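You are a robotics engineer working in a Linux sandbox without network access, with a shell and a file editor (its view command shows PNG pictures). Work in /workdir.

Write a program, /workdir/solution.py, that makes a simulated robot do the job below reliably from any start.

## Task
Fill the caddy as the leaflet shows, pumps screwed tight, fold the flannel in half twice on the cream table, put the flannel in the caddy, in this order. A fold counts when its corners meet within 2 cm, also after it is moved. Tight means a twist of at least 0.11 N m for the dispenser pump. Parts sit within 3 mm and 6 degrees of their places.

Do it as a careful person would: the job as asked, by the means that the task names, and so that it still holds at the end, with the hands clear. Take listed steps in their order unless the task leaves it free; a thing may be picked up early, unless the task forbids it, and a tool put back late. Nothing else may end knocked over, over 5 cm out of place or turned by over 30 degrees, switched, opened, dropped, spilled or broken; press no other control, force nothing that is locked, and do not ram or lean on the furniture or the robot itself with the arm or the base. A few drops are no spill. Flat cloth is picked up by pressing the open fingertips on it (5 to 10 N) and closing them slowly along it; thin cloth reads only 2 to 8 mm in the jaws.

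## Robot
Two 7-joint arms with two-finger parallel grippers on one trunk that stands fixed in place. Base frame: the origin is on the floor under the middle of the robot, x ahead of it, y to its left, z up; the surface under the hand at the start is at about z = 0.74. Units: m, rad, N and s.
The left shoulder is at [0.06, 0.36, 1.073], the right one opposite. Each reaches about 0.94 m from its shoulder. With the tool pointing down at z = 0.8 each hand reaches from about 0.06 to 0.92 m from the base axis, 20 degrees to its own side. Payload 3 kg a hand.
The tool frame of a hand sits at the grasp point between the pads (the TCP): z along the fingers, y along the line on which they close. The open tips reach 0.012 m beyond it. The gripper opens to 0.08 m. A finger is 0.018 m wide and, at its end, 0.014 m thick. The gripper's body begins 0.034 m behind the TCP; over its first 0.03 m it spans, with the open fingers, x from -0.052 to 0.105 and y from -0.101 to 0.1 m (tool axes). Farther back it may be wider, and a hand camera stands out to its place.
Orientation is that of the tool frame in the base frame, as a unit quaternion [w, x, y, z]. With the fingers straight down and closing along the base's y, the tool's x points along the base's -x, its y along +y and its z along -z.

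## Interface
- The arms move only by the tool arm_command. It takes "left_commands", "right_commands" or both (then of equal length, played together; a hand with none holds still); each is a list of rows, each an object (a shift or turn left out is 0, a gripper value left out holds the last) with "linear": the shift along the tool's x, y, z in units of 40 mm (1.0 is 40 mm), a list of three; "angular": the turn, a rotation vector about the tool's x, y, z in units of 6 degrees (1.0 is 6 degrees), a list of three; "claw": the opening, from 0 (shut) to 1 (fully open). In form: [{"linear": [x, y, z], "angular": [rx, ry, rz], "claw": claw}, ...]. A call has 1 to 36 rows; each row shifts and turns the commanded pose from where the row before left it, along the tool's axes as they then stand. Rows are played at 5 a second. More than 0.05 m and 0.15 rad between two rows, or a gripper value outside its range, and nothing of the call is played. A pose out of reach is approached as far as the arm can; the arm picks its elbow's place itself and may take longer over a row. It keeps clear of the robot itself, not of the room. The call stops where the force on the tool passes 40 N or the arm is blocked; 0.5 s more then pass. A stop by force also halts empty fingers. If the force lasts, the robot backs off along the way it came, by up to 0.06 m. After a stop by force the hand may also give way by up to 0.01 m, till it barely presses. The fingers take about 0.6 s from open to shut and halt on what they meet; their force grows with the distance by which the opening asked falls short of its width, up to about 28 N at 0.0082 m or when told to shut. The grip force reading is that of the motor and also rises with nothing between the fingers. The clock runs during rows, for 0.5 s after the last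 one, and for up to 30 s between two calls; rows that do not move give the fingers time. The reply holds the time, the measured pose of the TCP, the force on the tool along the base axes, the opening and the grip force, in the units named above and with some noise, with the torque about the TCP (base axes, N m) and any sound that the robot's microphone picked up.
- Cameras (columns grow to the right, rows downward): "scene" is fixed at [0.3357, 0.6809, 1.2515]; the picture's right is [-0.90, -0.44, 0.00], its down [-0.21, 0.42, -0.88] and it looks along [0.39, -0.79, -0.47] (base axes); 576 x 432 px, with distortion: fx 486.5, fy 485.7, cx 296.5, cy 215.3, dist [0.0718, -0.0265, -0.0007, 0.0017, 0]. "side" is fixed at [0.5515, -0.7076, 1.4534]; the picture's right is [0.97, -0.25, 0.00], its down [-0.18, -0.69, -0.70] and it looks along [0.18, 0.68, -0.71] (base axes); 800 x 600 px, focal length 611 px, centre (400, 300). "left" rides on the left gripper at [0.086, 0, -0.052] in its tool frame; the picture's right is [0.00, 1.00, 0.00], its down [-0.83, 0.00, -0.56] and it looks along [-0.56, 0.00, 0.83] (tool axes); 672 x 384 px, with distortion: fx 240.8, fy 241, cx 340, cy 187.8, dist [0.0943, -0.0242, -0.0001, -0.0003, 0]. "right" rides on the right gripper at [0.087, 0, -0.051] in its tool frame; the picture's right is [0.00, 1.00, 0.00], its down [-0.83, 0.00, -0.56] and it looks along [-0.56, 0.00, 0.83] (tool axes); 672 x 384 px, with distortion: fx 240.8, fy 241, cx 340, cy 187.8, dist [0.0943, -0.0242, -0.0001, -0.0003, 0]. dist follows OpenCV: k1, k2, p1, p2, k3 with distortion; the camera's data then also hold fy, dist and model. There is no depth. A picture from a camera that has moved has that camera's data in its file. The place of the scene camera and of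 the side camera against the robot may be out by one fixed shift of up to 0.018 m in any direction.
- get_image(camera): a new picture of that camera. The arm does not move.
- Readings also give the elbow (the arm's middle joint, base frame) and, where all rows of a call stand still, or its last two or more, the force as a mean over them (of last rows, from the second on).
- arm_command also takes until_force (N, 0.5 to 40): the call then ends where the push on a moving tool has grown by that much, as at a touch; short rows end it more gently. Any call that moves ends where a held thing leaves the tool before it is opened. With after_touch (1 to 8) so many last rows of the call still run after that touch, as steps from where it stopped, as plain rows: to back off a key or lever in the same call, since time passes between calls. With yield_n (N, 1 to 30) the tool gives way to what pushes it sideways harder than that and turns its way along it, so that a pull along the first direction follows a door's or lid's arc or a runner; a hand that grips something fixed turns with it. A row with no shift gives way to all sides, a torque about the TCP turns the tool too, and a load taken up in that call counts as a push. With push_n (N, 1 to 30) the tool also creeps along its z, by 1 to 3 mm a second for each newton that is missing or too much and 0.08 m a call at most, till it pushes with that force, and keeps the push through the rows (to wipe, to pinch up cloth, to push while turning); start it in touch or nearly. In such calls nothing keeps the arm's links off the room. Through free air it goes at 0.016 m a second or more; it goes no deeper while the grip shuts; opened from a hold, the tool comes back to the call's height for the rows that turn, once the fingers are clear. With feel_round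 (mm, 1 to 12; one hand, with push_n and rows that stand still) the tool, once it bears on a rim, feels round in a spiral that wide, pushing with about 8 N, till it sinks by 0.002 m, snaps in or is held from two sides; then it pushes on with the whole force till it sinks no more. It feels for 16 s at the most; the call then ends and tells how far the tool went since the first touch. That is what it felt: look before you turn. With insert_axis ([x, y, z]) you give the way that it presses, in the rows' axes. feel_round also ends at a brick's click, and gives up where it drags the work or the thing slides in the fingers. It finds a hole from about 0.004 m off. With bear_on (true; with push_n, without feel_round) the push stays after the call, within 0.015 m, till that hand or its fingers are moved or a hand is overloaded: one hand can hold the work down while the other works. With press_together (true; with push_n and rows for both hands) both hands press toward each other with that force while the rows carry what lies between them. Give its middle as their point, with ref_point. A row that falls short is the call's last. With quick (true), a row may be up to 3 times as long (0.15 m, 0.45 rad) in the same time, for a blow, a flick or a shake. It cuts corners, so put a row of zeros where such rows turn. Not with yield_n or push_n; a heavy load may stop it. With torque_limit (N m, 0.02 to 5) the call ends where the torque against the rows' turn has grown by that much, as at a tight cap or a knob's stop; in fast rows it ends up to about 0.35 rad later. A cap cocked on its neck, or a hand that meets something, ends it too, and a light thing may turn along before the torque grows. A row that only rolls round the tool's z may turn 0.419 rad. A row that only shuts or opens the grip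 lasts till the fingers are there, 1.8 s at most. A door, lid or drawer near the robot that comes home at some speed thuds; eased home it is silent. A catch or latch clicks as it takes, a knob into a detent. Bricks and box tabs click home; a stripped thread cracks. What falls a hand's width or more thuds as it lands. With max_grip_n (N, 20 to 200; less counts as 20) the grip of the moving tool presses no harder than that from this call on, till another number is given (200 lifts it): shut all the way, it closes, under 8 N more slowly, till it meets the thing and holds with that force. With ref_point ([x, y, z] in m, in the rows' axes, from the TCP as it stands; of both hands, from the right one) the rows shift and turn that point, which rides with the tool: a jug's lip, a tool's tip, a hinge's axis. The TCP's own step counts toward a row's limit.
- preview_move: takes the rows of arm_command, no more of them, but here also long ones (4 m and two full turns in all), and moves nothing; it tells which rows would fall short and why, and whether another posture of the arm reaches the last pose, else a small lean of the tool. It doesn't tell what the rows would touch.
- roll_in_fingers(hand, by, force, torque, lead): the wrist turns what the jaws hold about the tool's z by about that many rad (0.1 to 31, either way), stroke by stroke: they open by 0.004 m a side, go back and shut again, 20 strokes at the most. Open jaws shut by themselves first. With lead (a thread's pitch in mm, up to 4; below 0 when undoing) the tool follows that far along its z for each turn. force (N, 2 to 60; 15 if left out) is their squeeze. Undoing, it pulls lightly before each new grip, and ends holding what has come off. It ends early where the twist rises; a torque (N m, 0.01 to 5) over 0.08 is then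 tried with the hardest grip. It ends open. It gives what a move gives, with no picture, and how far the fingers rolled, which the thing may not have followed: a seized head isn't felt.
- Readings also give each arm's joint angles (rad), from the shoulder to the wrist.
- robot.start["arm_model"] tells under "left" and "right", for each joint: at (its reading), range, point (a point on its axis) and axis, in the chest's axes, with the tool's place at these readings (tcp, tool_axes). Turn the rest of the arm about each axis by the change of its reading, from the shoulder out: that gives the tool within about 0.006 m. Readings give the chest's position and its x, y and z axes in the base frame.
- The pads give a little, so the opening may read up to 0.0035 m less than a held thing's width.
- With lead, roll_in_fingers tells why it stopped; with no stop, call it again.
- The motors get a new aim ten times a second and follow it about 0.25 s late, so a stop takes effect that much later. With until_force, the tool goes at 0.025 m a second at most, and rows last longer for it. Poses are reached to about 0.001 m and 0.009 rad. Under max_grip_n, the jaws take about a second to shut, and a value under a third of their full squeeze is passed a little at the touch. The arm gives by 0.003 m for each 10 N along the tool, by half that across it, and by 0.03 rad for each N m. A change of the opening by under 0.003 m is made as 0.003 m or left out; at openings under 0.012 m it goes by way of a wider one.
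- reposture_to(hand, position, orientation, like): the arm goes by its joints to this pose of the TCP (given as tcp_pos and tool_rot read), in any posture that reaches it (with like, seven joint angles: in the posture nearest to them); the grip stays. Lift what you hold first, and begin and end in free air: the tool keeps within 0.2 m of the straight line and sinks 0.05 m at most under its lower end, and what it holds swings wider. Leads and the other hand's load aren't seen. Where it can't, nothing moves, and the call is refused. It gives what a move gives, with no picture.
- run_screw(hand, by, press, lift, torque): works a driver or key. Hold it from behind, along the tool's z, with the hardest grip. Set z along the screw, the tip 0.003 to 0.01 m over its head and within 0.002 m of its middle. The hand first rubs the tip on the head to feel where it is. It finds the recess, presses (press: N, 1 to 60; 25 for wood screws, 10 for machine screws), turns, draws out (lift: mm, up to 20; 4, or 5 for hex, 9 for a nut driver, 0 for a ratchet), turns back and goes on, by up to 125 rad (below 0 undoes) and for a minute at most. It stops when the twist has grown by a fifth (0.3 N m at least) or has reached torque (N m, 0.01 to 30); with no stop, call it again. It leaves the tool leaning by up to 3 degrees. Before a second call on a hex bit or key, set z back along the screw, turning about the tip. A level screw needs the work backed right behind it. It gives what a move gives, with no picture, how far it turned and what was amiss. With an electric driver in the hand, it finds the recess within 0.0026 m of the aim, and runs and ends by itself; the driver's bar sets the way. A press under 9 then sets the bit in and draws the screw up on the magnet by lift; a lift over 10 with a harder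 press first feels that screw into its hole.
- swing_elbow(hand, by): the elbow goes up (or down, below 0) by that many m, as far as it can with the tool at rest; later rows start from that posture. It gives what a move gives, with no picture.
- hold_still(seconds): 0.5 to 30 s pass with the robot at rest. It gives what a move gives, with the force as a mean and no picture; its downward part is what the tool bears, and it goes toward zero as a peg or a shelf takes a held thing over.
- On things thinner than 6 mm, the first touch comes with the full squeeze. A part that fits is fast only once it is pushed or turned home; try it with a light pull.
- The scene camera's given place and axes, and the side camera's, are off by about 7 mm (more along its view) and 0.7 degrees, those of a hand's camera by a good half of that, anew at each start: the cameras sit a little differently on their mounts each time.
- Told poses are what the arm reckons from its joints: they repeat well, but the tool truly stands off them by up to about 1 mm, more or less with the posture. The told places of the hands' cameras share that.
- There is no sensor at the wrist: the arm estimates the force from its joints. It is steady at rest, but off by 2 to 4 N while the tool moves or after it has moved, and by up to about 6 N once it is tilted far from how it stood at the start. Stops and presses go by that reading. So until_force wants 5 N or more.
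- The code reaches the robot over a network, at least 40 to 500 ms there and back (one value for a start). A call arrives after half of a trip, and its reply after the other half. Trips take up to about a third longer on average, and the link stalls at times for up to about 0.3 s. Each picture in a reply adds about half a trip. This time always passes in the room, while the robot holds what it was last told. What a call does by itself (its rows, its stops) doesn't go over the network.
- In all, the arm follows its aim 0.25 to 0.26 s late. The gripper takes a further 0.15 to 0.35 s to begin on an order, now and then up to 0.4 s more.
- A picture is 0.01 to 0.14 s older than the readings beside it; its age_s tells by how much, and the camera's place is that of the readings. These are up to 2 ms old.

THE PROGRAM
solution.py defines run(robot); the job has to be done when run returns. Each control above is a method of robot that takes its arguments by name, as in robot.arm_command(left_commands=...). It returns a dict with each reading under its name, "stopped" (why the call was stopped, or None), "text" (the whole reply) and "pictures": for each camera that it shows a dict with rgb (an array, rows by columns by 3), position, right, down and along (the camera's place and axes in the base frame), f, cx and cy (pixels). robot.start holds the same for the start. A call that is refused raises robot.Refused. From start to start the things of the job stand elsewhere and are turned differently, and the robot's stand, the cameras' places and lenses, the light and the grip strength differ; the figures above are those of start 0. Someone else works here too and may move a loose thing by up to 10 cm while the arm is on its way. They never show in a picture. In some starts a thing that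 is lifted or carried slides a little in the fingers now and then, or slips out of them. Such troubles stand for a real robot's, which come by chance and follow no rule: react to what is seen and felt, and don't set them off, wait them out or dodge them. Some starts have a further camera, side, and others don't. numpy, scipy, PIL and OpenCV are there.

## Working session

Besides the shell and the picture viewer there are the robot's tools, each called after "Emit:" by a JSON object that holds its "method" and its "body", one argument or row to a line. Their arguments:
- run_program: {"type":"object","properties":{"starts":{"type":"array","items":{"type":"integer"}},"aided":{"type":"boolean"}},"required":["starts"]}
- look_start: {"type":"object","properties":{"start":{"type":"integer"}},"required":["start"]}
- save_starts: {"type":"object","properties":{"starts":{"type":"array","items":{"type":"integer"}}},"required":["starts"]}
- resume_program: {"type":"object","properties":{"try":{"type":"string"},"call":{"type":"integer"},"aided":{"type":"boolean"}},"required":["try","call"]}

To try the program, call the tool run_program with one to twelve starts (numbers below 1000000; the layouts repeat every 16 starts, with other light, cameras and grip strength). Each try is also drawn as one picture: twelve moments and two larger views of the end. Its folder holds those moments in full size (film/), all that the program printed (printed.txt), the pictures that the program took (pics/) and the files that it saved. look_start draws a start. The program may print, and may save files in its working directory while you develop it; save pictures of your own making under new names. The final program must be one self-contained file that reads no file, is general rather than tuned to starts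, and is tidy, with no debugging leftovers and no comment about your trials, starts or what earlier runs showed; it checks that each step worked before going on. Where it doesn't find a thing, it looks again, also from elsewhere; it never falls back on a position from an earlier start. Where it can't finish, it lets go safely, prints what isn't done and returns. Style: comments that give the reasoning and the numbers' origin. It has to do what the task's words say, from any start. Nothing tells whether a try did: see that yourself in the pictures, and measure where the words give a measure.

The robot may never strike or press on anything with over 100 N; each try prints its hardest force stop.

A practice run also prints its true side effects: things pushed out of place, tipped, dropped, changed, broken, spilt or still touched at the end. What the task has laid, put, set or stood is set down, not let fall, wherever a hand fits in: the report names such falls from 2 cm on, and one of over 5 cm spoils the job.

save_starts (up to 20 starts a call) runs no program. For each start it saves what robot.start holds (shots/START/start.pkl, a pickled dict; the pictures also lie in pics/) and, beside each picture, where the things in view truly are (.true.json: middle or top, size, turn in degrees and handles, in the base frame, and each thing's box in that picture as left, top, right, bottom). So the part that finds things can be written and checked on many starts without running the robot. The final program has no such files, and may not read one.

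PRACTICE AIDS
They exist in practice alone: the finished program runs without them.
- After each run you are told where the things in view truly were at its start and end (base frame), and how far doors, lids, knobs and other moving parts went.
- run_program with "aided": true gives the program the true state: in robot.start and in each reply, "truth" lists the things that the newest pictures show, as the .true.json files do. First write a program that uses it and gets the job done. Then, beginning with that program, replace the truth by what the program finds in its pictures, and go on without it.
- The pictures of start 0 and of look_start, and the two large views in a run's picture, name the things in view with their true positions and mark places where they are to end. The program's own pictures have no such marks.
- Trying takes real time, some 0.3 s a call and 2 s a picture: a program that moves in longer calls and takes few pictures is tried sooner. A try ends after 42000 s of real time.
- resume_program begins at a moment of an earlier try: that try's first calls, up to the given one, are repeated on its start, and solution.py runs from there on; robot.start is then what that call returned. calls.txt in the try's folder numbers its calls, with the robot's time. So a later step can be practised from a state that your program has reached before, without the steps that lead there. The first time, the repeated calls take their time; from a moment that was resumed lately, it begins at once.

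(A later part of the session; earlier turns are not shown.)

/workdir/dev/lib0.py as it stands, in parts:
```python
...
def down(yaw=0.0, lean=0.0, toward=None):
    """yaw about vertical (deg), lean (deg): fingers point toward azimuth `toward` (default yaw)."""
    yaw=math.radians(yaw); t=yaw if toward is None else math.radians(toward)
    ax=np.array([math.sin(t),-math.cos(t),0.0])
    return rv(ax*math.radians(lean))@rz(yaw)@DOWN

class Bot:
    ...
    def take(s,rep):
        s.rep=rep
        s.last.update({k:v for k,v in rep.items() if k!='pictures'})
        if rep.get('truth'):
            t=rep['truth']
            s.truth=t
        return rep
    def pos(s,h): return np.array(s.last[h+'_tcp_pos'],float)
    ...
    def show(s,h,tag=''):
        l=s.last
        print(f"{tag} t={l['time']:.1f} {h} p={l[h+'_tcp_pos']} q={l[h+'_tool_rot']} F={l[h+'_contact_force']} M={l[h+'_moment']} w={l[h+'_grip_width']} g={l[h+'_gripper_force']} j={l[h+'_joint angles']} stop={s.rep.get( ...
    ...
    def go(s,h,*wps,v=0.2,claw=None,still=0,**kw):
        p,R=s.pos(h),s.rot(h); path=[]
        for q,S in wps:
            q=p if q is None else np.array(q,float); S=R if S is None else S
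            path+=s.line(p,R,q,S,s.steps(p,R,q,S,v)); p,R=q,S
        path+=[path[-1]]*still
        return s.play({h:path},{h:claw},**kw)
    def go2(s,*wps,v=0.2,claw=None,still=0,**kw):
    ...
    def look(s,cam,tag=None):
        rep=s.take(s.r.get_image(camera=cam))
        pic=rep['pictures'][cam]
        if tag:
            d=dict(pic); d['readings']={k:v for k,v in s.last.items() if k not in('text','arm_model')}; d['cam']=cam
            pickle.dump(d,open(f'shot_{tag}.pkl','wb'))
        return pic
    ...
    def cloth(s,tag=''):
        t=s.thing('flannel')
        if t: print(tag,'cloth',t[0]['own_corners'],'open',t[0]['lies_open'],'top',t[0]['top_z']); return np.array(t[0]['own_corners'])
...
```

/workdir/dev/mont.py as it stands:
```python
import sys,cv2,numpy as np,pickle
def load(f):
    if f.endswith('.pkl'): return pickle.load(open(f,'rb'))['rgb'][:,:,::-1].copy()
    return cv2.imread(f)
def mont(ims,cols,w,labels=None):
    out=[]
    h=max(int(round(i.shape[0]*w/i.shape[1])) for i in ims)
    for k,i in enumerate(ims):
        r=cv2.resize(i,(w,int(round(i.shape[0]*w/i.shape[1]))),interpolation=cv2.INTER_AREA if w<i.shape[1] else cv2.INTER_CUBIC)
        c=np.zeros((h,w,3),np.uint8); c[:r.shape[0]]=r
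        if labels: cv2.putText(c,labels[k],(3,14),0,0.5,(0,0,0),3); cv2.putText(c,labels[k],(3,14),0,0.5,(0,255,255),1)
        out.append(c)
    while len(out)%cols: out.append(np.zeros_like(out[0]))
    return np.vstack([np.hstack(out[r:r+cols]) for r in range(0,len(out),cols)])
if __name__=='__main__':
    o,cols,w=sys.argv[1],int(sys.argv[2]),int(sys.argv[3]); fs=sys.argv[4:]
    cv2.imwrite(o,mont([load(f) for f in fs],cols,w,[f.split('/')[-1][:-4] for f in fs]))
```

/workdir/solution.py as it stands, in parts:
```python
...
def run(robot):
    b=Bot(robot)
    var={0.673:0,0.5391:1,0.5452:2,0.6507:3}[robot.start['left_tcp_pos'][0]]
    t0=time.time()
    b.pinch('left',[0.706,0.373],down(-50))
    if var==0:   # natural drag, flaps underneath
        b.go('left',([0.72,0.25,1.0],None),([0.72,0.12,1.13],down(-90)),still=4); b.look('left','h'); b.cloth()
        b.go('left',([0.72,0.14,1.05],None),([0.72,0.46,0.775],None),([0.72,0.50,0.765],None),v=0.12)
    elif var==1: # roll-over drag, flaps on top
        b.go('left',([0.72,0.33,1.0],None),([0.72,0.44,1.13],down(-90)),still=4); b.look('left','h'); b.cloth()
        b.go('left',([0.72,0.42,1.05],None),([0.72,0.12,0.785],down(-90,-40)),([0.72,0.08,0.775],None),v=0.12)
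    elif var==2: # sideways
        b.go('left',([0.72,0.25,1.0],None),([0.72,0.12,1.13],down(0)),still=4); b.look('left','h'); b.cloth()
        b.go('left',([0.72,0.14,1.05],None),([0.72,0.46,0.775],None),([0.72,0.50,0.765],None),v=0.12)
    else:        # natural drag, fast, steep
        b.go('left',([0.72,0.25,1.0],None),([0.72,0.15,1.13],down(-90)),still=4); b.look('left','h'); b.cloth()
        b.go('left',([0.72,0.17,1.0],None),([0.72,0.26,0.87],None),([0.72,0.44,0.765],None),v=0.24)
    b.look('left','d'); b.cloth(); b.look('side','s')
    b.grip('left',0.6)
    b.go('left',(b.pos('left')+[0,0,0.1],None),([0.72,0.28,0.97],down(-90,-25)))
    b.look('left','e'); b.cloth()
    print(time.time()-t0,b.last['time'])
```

Emit:
{"method": "run_program", "body": {
  "starts": [0,1,2,3],
  "aided": true
}}

```text
start 0: the program ran to its end; ended at 27 s after 11 calls; force stops 0; side effects: none; picture: runs/004_start0/film.png
truly, at the start (base frame, m): caddy middle [0.823, -0.261, 0.755], turned -95.0 degrees; hand wash bottle middle [0.597, -0.214, 0.789], turned -89.0 degrees; hand lotion bottle middle [0.65, -0.313, 0.789], turned -86.0 degrees; soap bar middle [0.634, -0.119, 0.771], turned -3.0 degrees; dispenser pump middle [0.641, -0.386, 0.805], turned -90.0 degrees; dispenser pump middle [0.641, -0.446, 0.805], turned -90.0 degrees; flannel middle [0.765, 0.273, 0.761], its own corners [[0.864, 0.297, 0.744], [0.808, 0.173, 0.743], [0.818, 0.22, 0.769], [0.692, 0.39, 0.743]], 31% lying open; cream table top [0.915, -0.02, 0.74], turned -90.0 degrees; caddy top [0.82, -0.292, 0.746], turned -95.0 degrees; pump holder middle [0.648, -0.416, 0.777], turned -90.0 degrees
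truly, at the end (base frame, m): caddy middle [0.823, -0.261, 0.755], turned -95.0 degrees; hand wash bottle middle [0.597, -0.214, 0.789], turned -89.0 degrees; hand lotion bottle middle [0.65, -0.313, 0.789], turned -86.0 degrees; soap bar middle [0.634, -0.119, 0.771], turned -3.0 degrees; dispenser pump middle [0.641, -0.386, 0.805], turned -90.0 degrees; dispenser pump middle [0.641, -0.446, 0.805], turned -90.0 degrees; flannel middle [0.727, 0.344, 0.751], its own corners [[0.724, 0.3, 0.743], [0.685, 0.162, 0.751], [0.725, 0.399, 0.743], [0.727, 0.529, 0.743]], 52% lying open; cream table top [0.915, -0.02, 0.74], turned -90.0 degrees; caddy top [0.82, -0.292, 0.746], turned -95.0 degrees; pump holder middle [0.648, -0.416, 0.777], turned -90.0 degrees
STOPPED stopped in row 6 (left hand): the force on the tool changed by as much as was asked; the commanded pose now lies on the row's line, as far along as the tool got
touch t=4.2 left p=[0.7063, 0.3733, 0.7564] q=[0.0, 0.423, 0.906, 0.001] F=[-0.9, -1.3, 0.2] M=[0.13, 0.1, 0.11] w=0.0399 g=0.0 j=[-0.124, 0.78, 0.105, 1.789, -0.136, 0.579, -0.808] stop=stopped in row 6 (left hand): the force on the tool changed by as much as was asked; the commanded pose now lies on the row's line, as far along as the tool got
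pinched t=12.6 left p=[0.7068, 0.3726, 0.7554] q=[0.001, 0.423, 0.906, -0.002] F=[-2.6, -2.7, 7.0] M=[-0.03, 0.0, 0.04] w=0.0086 g=11.8 j=[-0.129, 0.785, 0.112, 1.784, -0.133, 0.581, -0.812] stop=None
 cloth [[0.716, 0.118, 0.896], [0.732, 0.011, 0.797], [0.652, 0.133, 0.908], [0.724, 0.14, 1.098]] open 0.18 top 1.133
 cloth [[0.724, 0.3, 0.743], [0.685, 0.162, 0.751], [0.725, 0.399, 0.743], [0.73, 0.523, 0.743]] open 0.51 top 0.774
 cloth [[0.724, 0.3, 0.743], [0.685, 0.162, 0.751], [0.725, 0.399, 0.743], [0.727, 0.529, 0.743]] open 0.52 top 0.771
199.56465458869934 26.4

start 1: the program ran to its end; ended at 27 s after 11 calls; force stops 0; side effects: none; picture: runs/004_start1/film.png
truly, at the start (base frame, m): caddy middle [0.837, -0.288, 0.755], turned -62.0 degrees; hand wash bottle middle [0.614, -0.2, 0.789], turned -79.0 degrees; hand lotion bottle middle [0.643, -0.324, 0.789], turned -70.0 degrees; soap bar middle [0.639, -0.087, 0.771], turned 14.0 degrees; dispenser pump middle [0.629, -0.403, 0.805], turned -101.0 degrees; dispenser pump middle [0.618, -0.462, 0.805], turned -101.0 degrees; flannel middle [0.765, 0.273, 0.761], its own corners [[0.864, 0.297, 0.744], [0.808, 0.173, 0.743], [0.818, 0.22, 0.769], [0.692, 0.39, 0.743]], 31% lying open; cream table top [0.915, -0.02, 0.74], turned -90.0 degrees; caddy top [0.851, -0.316, 0.746], turned -62.0 degrees; pump holder middle [0.631, -0.434, 0.777], turned -101.0 degrees
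truly, at the end (base frame, m): caddy middle [0.837, -0.288, 0.755], turned -62.0 degrees; hand wash bottle middle [0.614, -0.2, 0.789], turned -79.0 degrees; hand lotion bottle middle [0.643, -0.324, 0.789], turned -70.0 degrees; soap bar middle [0.639, -0.087, 0.771], turned 14.0 degrees; dispenser pump middle [0.629, -0.403, 0.805], turned -101.0 degrees; dispenser pump middle [0.618, -0.462, 0.805], turned -101.0 degrees; flannel middle [0.717, 0.197, 0.752], its own corners [[0.802, 0.269, 0.747], [0.741, 0.318, 0.743], [0.691, 0.29, 0.754], [0.695, 0.047, 0.787]], 41% lying open; cream table top [0.915, -0.02, 0.74], turned -90.0 degrees; caddy top [0.851, -0.316, 0.746], turned -62.0 degrees; pump holder middle [0.631, -0.434, 0.777], turned -101.0 degrees
STOPPED stopped in row 5 (left hand): the force on the tool changed by as much as was asked; the commanded pose now lies on the row's line, as far along as the tool got
touch t=5.1 left p=[0.7059, 0.3727, 0.7564] q=[-0.002, 0.423, 0.906, 0.0] F=[-0.1, 0.7, 0.9] M=[-0.2, 0.0, 0.08] w=0.04 g=0.1 j=[-0.045, 0.777, 0.026, 1.787, -0.035, 0.581, -0.869] stop=stopped in row 5 (left hand): the force on the tool changed by as much as was asked; the commanded pose now lies on the row's line, as far along as the tool got
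pinched t=9.2 left p=[0.7059, 0.3716, 0.7556] q=[-0.001, 0.423, 0.906, -0.004] F=[-2.1, 0.1, 7.0] M=[-0.3, 0.04, 0.08] w=0.0077 g=17.1 j=[-0.052, 0.78, 0.033, 1.785, -0.031, 0.581, -0.876] stop=None
 cloth [[0.731, 0.485, 0.905], [0.694, 0.359, 0.792], [0.664, 0.491, 0.916], [0.721, 0.463, 1.099]] open 0.18 top 1.134
 cloth [[0.802, 0.269, 0.748], [0.741, 0.318, 0.743], [0.692, 0.29, 0.754], [0.725, 0.114, 0.769]] open 0.37 top 0.784
 cloth [[0.802, 0.269, 0.747], [0.741, 0.318, 0.743], [0.691, 0.29, 0.754], [0.695, 0.047, 0.787]] open 0.41 top 0.787
219.82469701766968 26.3

start 2: the program ran to its end; ended at 33 s after 11 calls; force stops 0; side effects: none; picture: runs/004_start2/film.png
truly, at the start (base frame, m): caddy middle [0.829, -0.226, 0.755], turned -111.0 degrees; hand wash bottle middle [0.649, -0.221, 0.789], turned -93.0 degrees; hand lotion bottle middle [0.616, -0.29, 0.789], turned -80.0 degrees; soap bar middle [0.667, -0.001, 0.771], turned 22.0 degrees; dispenser pump middle [0.657, -0.442, 0.805], turned -111.0 degrees; dispenser pump middle [0.636, -0.498, 0.805], turned -111.0 degrees; flannel middle [0.765, 0.273, 0.761], its own corners [[0.864, 0.297, 0.744], [0.808, 0.173, 0.743], [0.818, 0.22, 0.769], [0.692, 0.39, 0.743]], 31% lying open; cream table top [0.915, -0.02, 0.74], turned -90.0 degrees; caddy top [0.818, -0.255, 0.746], turned -111.0 degrees; pump holder middle [0.653, -0.473, 0.777], turned -111.0 degrees
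truly, at the end (base frame, m): caddy middle [0.829, -0.226, 0.755], turned -111.0 degrees; hand wash bottle middle [0.649, -0.221, 0.789], turned -93.0 degrees; hand lotion bottle middle [0.616, -0.29, 0.789], turned -80.0 degrees; soap bar middle [0.667, -0.001, 0.771], turned 22.0 degrees; dispenser pump middle [0.657, -0.442, 0.805], turned -111.0 degrees; dispenser pump middle [0.636, -0.498, 0.805], turned -111.0 degrees; flannel middle [0.755, 0.356, 0.751], its own corners [[0.685, 0.306, 0.743], [0.858, 0.203, 0.759], [0.62, 0.33, 0.743], [0.736, 0.546, 0.743]], 53% lying open; cream table top [0.915, -0.02, 0.74], turned -90.0 degrees; caddy top [0.818, -0.255, 0.746], turned -111.0 degrees; pump holder middle [0.653, -0.473, 0.777], turned -111.0 degrees
STOPPED stopped in row 6 (left hand): the force on the tool changed by as much as was asked; the commanded pose now lies on the row's line, as far along as the tool got
touch t=5.0 left p=[0.7063, 0.3728, 0.7562] q=[-0.001, 0.424, 0.906, 0.0] F=[-2.8, -1.5, 2.3] M=[0.15, -0.45, -0.22] w=0.0399 g=0.2 j=[-0.079, 0.78, 0.059, 1.785, -0.077, 0.581, -0.848] stop=stopped in row 6 (left hand): the force on the tool changed by as much as was asked; the commanded pose now lies on the row's line, as far along as the tool got
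pinched t=13.4 left p=[0.7065, 0.3719, 0.7558] q=[0.002, 0.425, 0.905, -0.001] F=[-1.1, -0.9, 6.5] M=[-0.05, -0.18, -0.22] w=0.0063 g=9.8 j=[-0.08, 0.78, 0.063, 1.789, -0.077, 0.572, -0.85] stop=None
 cloth [[0.694, 0.133, 0.897], [0.803, 0.106, 0.791], [0.699, 0.072, 0.902], [0.695, 0.122, 1.1]] open 0.16 top 1.132
 cloth [[0.685, 0.306, 0.743], [0.858, 0.203, 0.757], [0.62, 0.33, 0.743], [0.702, 0.489, 0.743]] open 0.51 top 0.776
 cloth [[0.685, 0.306, 0.743], [0.858, 0.203, 0.759], [0.62, 0.33, 0.743], [0.736, 0.546, 0.743]] open 0.53 top 0.774
231.09493899345398 31.8

start 3: the program ran to its end; ended at 22 s after 11 calls; force stops 0; side effects: none; picture: runs/004_start3/film.png
truly, at the start (base frame, m): caddy middle [0.831, -0.213, 0.755], turned -93.0 degrees; hand wash bottle middle [0.656, -0.208, 0.789], turned -117.0 degrees; hand lotion bottle middle [0.664, -0.309, 0.789], turned -105.0 degrees; soap bar middle [0.654, -0.003, 0.771], turned 16.0 degrees; dispenser pump middle [0.674, -0.45, 0.805], turned -122.0 degrees; dispenser pump middle [0.642, -0.501, 0.805], turned -122.0 degrees; flannel middle [0.765, 0.273, 0.761], its own corners [[0.864, 0.296, 0.744], [0.808, 0.173, 0.743], [0.818, 0.22, 0.769], [0.692, 0.39, 0.743]], 31% lying open; cream table top [0.915, -0.02, 0.74], turned -90.0 degrees; caddy top [0.829, -0.244, 0.746], turned -93.0 degrees; pump holder middle [0.664, -0.479, 0.777], turned -122.0 degrees
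truly, at the end (base frame, m): caddy middle [0.831, -0.213, 0.755], turned -93.0 degrees; hand wash bottle middle [0.656, -0.208, 0.789], turned -117.0 degrees; hand lotion bottle middle [0.664, -0.309, 0.789], turned -105.0 degrees; soap bar middle [0.654, -0.003, 0.771], turned 16.0 degrees; dispenser pump middle [0.674, -0.45, 0.805], turned -122.0 degrees; dispenser pump middle [0.642, -0.501, 0.805], turned -122.0 degrees; flannel middle [0.72, 0.28, 0.75], its own corners [[0.707, 0.216, 0.747], [0.699, 0.1, 0.749], [0.742, 0.238, 0.743], [0.728, 0.469, 0.743]], 54% lying open; cream table top [0.915, -0.02, 0.74], turned -90.0 degrees; caddy top [0.829, -0.244, 0.746], turned -93.0 degrees; pump holder middle [0.664, -0.479, 0.777], turned -122.0 degrees
STOPPED stopped in row 6 (left hand): the force on the tool changed by as much as was asked; the commanded pose now lies on the row's line, as far along as the tool got
touch t=4.4 left p=[0.706, 0.3734, 0.7563] q=[0.002, 0.423, 0.906, -0.001] F=[-0.7, 1.1, 0.9] M=[-0.13, 0.01, 0.0] w=0.04 g=0.0 j=[-0.113, 0.778, 0.094, 1.792, -0.115, 0.574, -0.824] stop=stopped in row 6 (left hand): the force on the tool changed by as much as was asked; the commanded pose now lies on the row's line, as far along as the tool got
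pinched t=8.6 left p=[0.7061, 0.3725, 0.7555] q=[-0.001, 0.423, 0.906, -0.001] F=[-1.4, -1.0, 5.7] M=[-0.07, 0.06, 0.06] w=0.0082 g=14.0 j=[-0.11, 0.782, 0.093, 1.787, -0.117, 0.581, -0.822] stop=None
 cloth [[0.687, 0.141, 0.906], [0.769, 0.072, 0.797], [0.715, 0.188, 0.906], [0.723, 0.173, 1.1]] open 0.19 top 1.135
 cloth [[0.707, 0.217, 0.747], [0.699, 0.1, 0.749], [0.742, 0.238, 0.743], [0.733, 0.46, 0.743]] open 0.52 top 0.772
 cloth [[0.707, 0.216, 0.747], [0.699, 0.1, 0.749], [0.742, 0.238, 0.743], [0.728, 0.469, 0.743]] open 0.54 top 0.772
169.21920895576477 21.8
```

```bash
cd /workdir; python3 dev/mont.py v/a.png 3 660 $(for r in runs/00[4-7]*; do echo $r/shot_{h,s,e}.pkl; done)
```

```text
(no output)
```

View /workdir/v/a.png

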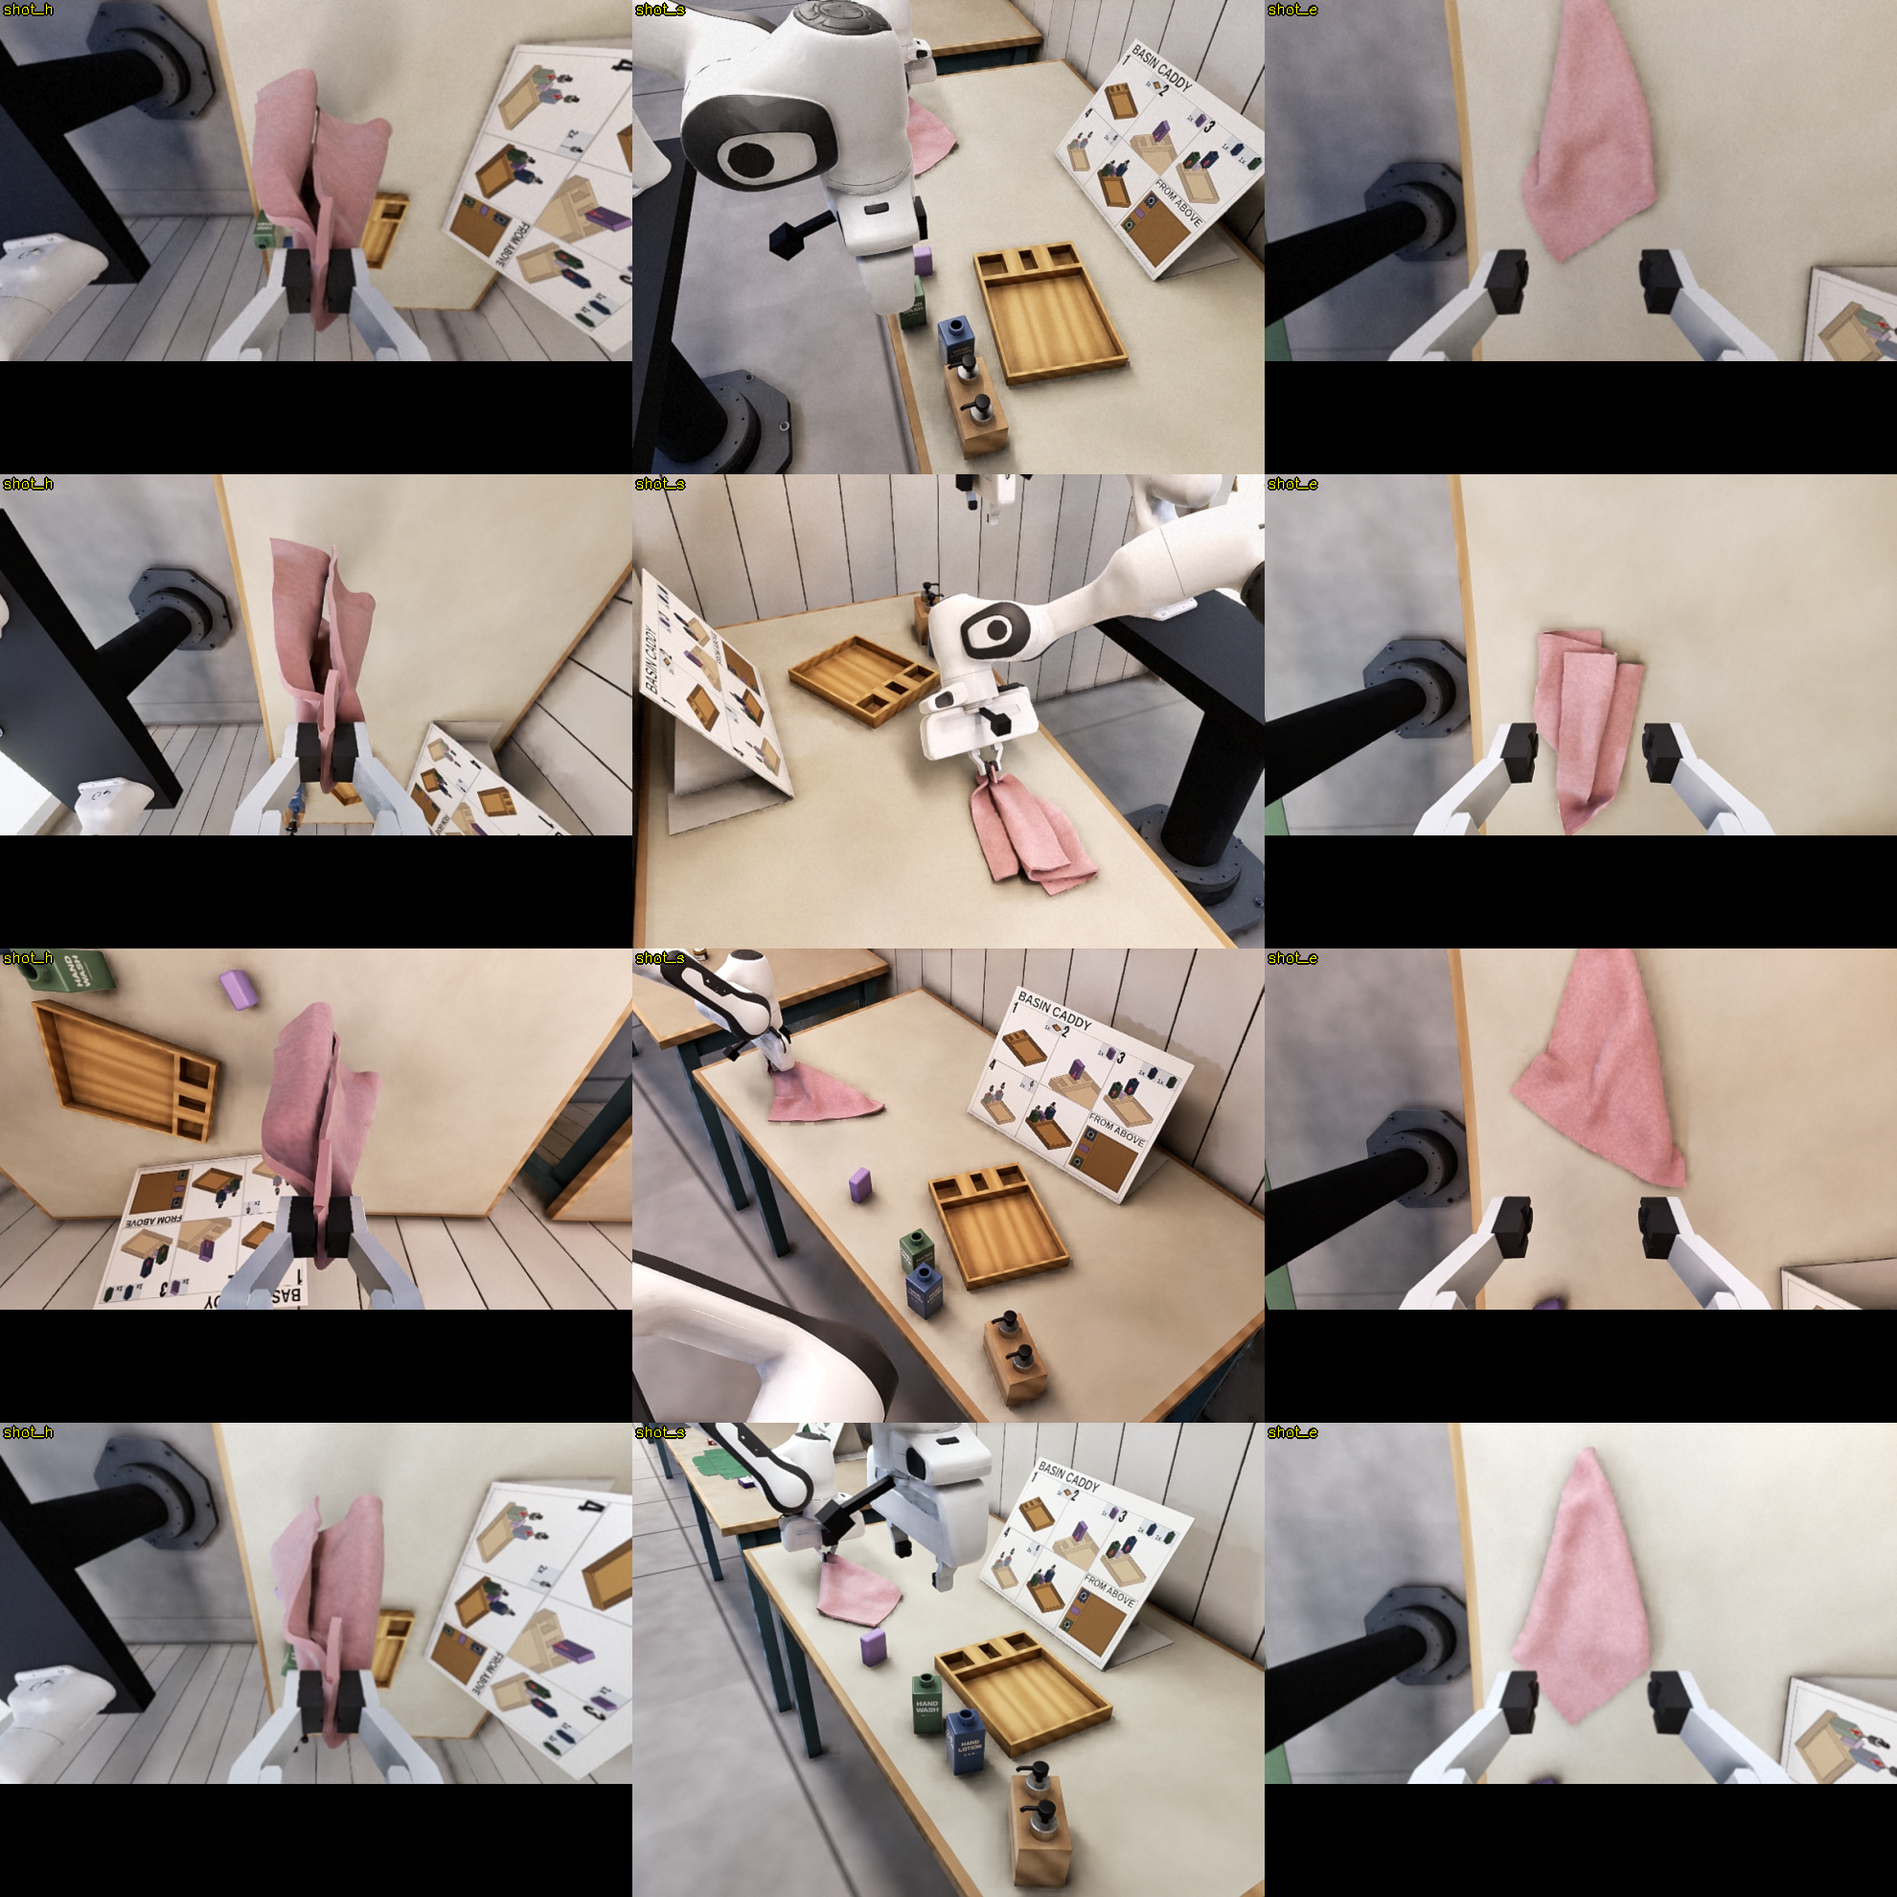

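```bash
cd /workdir/dev && cat >> lib0.py <<'EOF'
    def close(s,hands,opening,n=4):
        rows=[{'claw':opening/0.08*(1-k/n)} for k in range(1,n+1)]
        return s.take(s.r.arm_command(**{h+'_commands':rows for h in hands}))
    def opento(s,hands,opening,n=2):
        rows=[{'claw':opening/0.08*(k/n)} for k in range(1,n+1)]
        return s.take(s.r.arm_command(**{h+'_commands':rows for h in hands}))
def P(xy,z): return np.array([xy[0],xy[1],z])
def unit(v): v=np.array(v,float); return v/np.linalg.norm(v)
def az(v): return math.degrees(math.atan2(v[1],v[0]))
def dirv(a): return np.array([math.cos(math.radians(a)),math.sin(math.radians(a))])
LAYOUT_X=[0.673,0.5391,0.5452,0.6507,0.5985,0.6015,0.5872,0.5061,0.6139,0.6183,0.6348,0.5665,0.5005,0.6411,0.6867,0.562]
EOF
cat > e4.py <<'EOF'
def run(robot):
    b=Bot(robot)
    var=LAYOUT_X.index(robot.start['left_tcp_pos'][0])
    t0=time.time()
    Z=0.7535
    b.go('left',(P([0.706,0.373],0.83),down(-50)),(P([0.706,0.373],0.765),None),(P([0.706,0.373],Z),None),claw=0.5,still=1); b.show('left')
    b.close(['left'],0.04); b.show('left')
    yaw=[25,25,0,50][var%4]
    b.go('left',([0.74,0.28,1.0],None),([0.79,0.13,1.12],down(yaw)),still=1); b.cloth('stale?'); b.look('left','a_h'); b.cloth()
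    b.go('left',([0.78,0.14,1.04],None),([0.665,0.37,0.78],None),([0.645,0.41,0.76],None),v=0.15)
    b.opento(['left'],0.04,1)
    b.go2([(b.pos('left')+[0,0,0.1],None),([0.5,-0.1,1.0],down(45))],[([0.74,0.28,1.0],down(0,-20)),([0.55,0.0,0.95],down(80))])
    b.look('left','b_kite'); c=b.cloth('kite')
    D=c[3,:2]; k=min((0,2),key=lambda i:(c[i,:2]-D)@dirv(25)); C=c[k,:2]
    print('edge',np.linalg.norm(C-D),az(D-C))
    v=unit(D-C); u=np.array([v[1],-v[0]]); a=az(u)
    op=[0.03,0.04][var//4%2]; ins=op/2-0.002; side=0.018
    pl=D+u*ins-v*side; pr=C+u*ins+v*side
    RL,RR=down(a-90),down(a+90)
    b.go2([(P(pl,0.83),RL),(P(pr,0.83),RR)],[(P(pl,0.765),RL),(P(pr,0.765),RR)],[(P(pl,Z),RL),(P(pr,Z),RR)],claw=op/0.08,still=1); b.show('left'); b.show('right')
    b.close(['left','right'],op); b.show('left'); b.show('right')
    b.look('left','c_l'); b.look('right','c_r')
    half=(0.25-2*side)/2+0.002; yc=0.25
    def both(x,z,lean=0): return [([x,yc+half,z],down(-90,lean,0)),([x,yc-half,z],down(90,lean,0))]
    b.go2([(P(pl,0.9),None),(P(pr,0.9),None)],both(0.60,1.01),v=0.15,still=2)
    b.look('left','d_l'); b.look('scene','d_s'); b.cloth('hang'); b.show('left'); b.show('right')
    b.go2(both(0.61,0.985),both(0.75,0.85,15),v=0.12,still=1)
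    b.look('left','e_l'); b.look('right','e_r'); c=b.cloth('half')
    kb=[i for i in range(4) if i not in (3,k)]
    Ln,Rn=sorted([c[i,:2] for i in kb],key=lambda p:-p[1])
    v=unit(Ln-Rn); u=np.array([v[1],-v[0]]); a=az(u); mid=(Ln+Rn)/2
    def at(d,z,lean=0): return [(P(mid+u*d+v*half,z),down(a-90,lean,0)),(P(mid+u*d-v*half,z),down(a+90,lean,0))]
    b.go2(at(0.09,0.84),at(0.035,0.795),at(ins,0.762),v=0.1,still=1)
    b.look('left','f_l'); b.cloth('placed'); b.show('left'); b.show('right')
    b.opento(['left','right'],op+0.004,2)
    b.go2([(b.pos('left')+[0,0,0.08],None),(b.pos('right')+[0,0,0.08],None)],[([0.68,0.27,0.95],down(-45,-20)),([0.5,-0.1,1.0],down(45))])
    b.look('left','g_l'); c=b.cloth('fold1')
    print('gaps',[np.round(min((c[i]-c[j] for j in kb),key=np.linalg.norm)*1000) for i in (3,k)])
    print(time.time()-t0,b.last['time'])
EOF
cat lib0.py e4.py > ../solution.py
```

```text
(no output)
```

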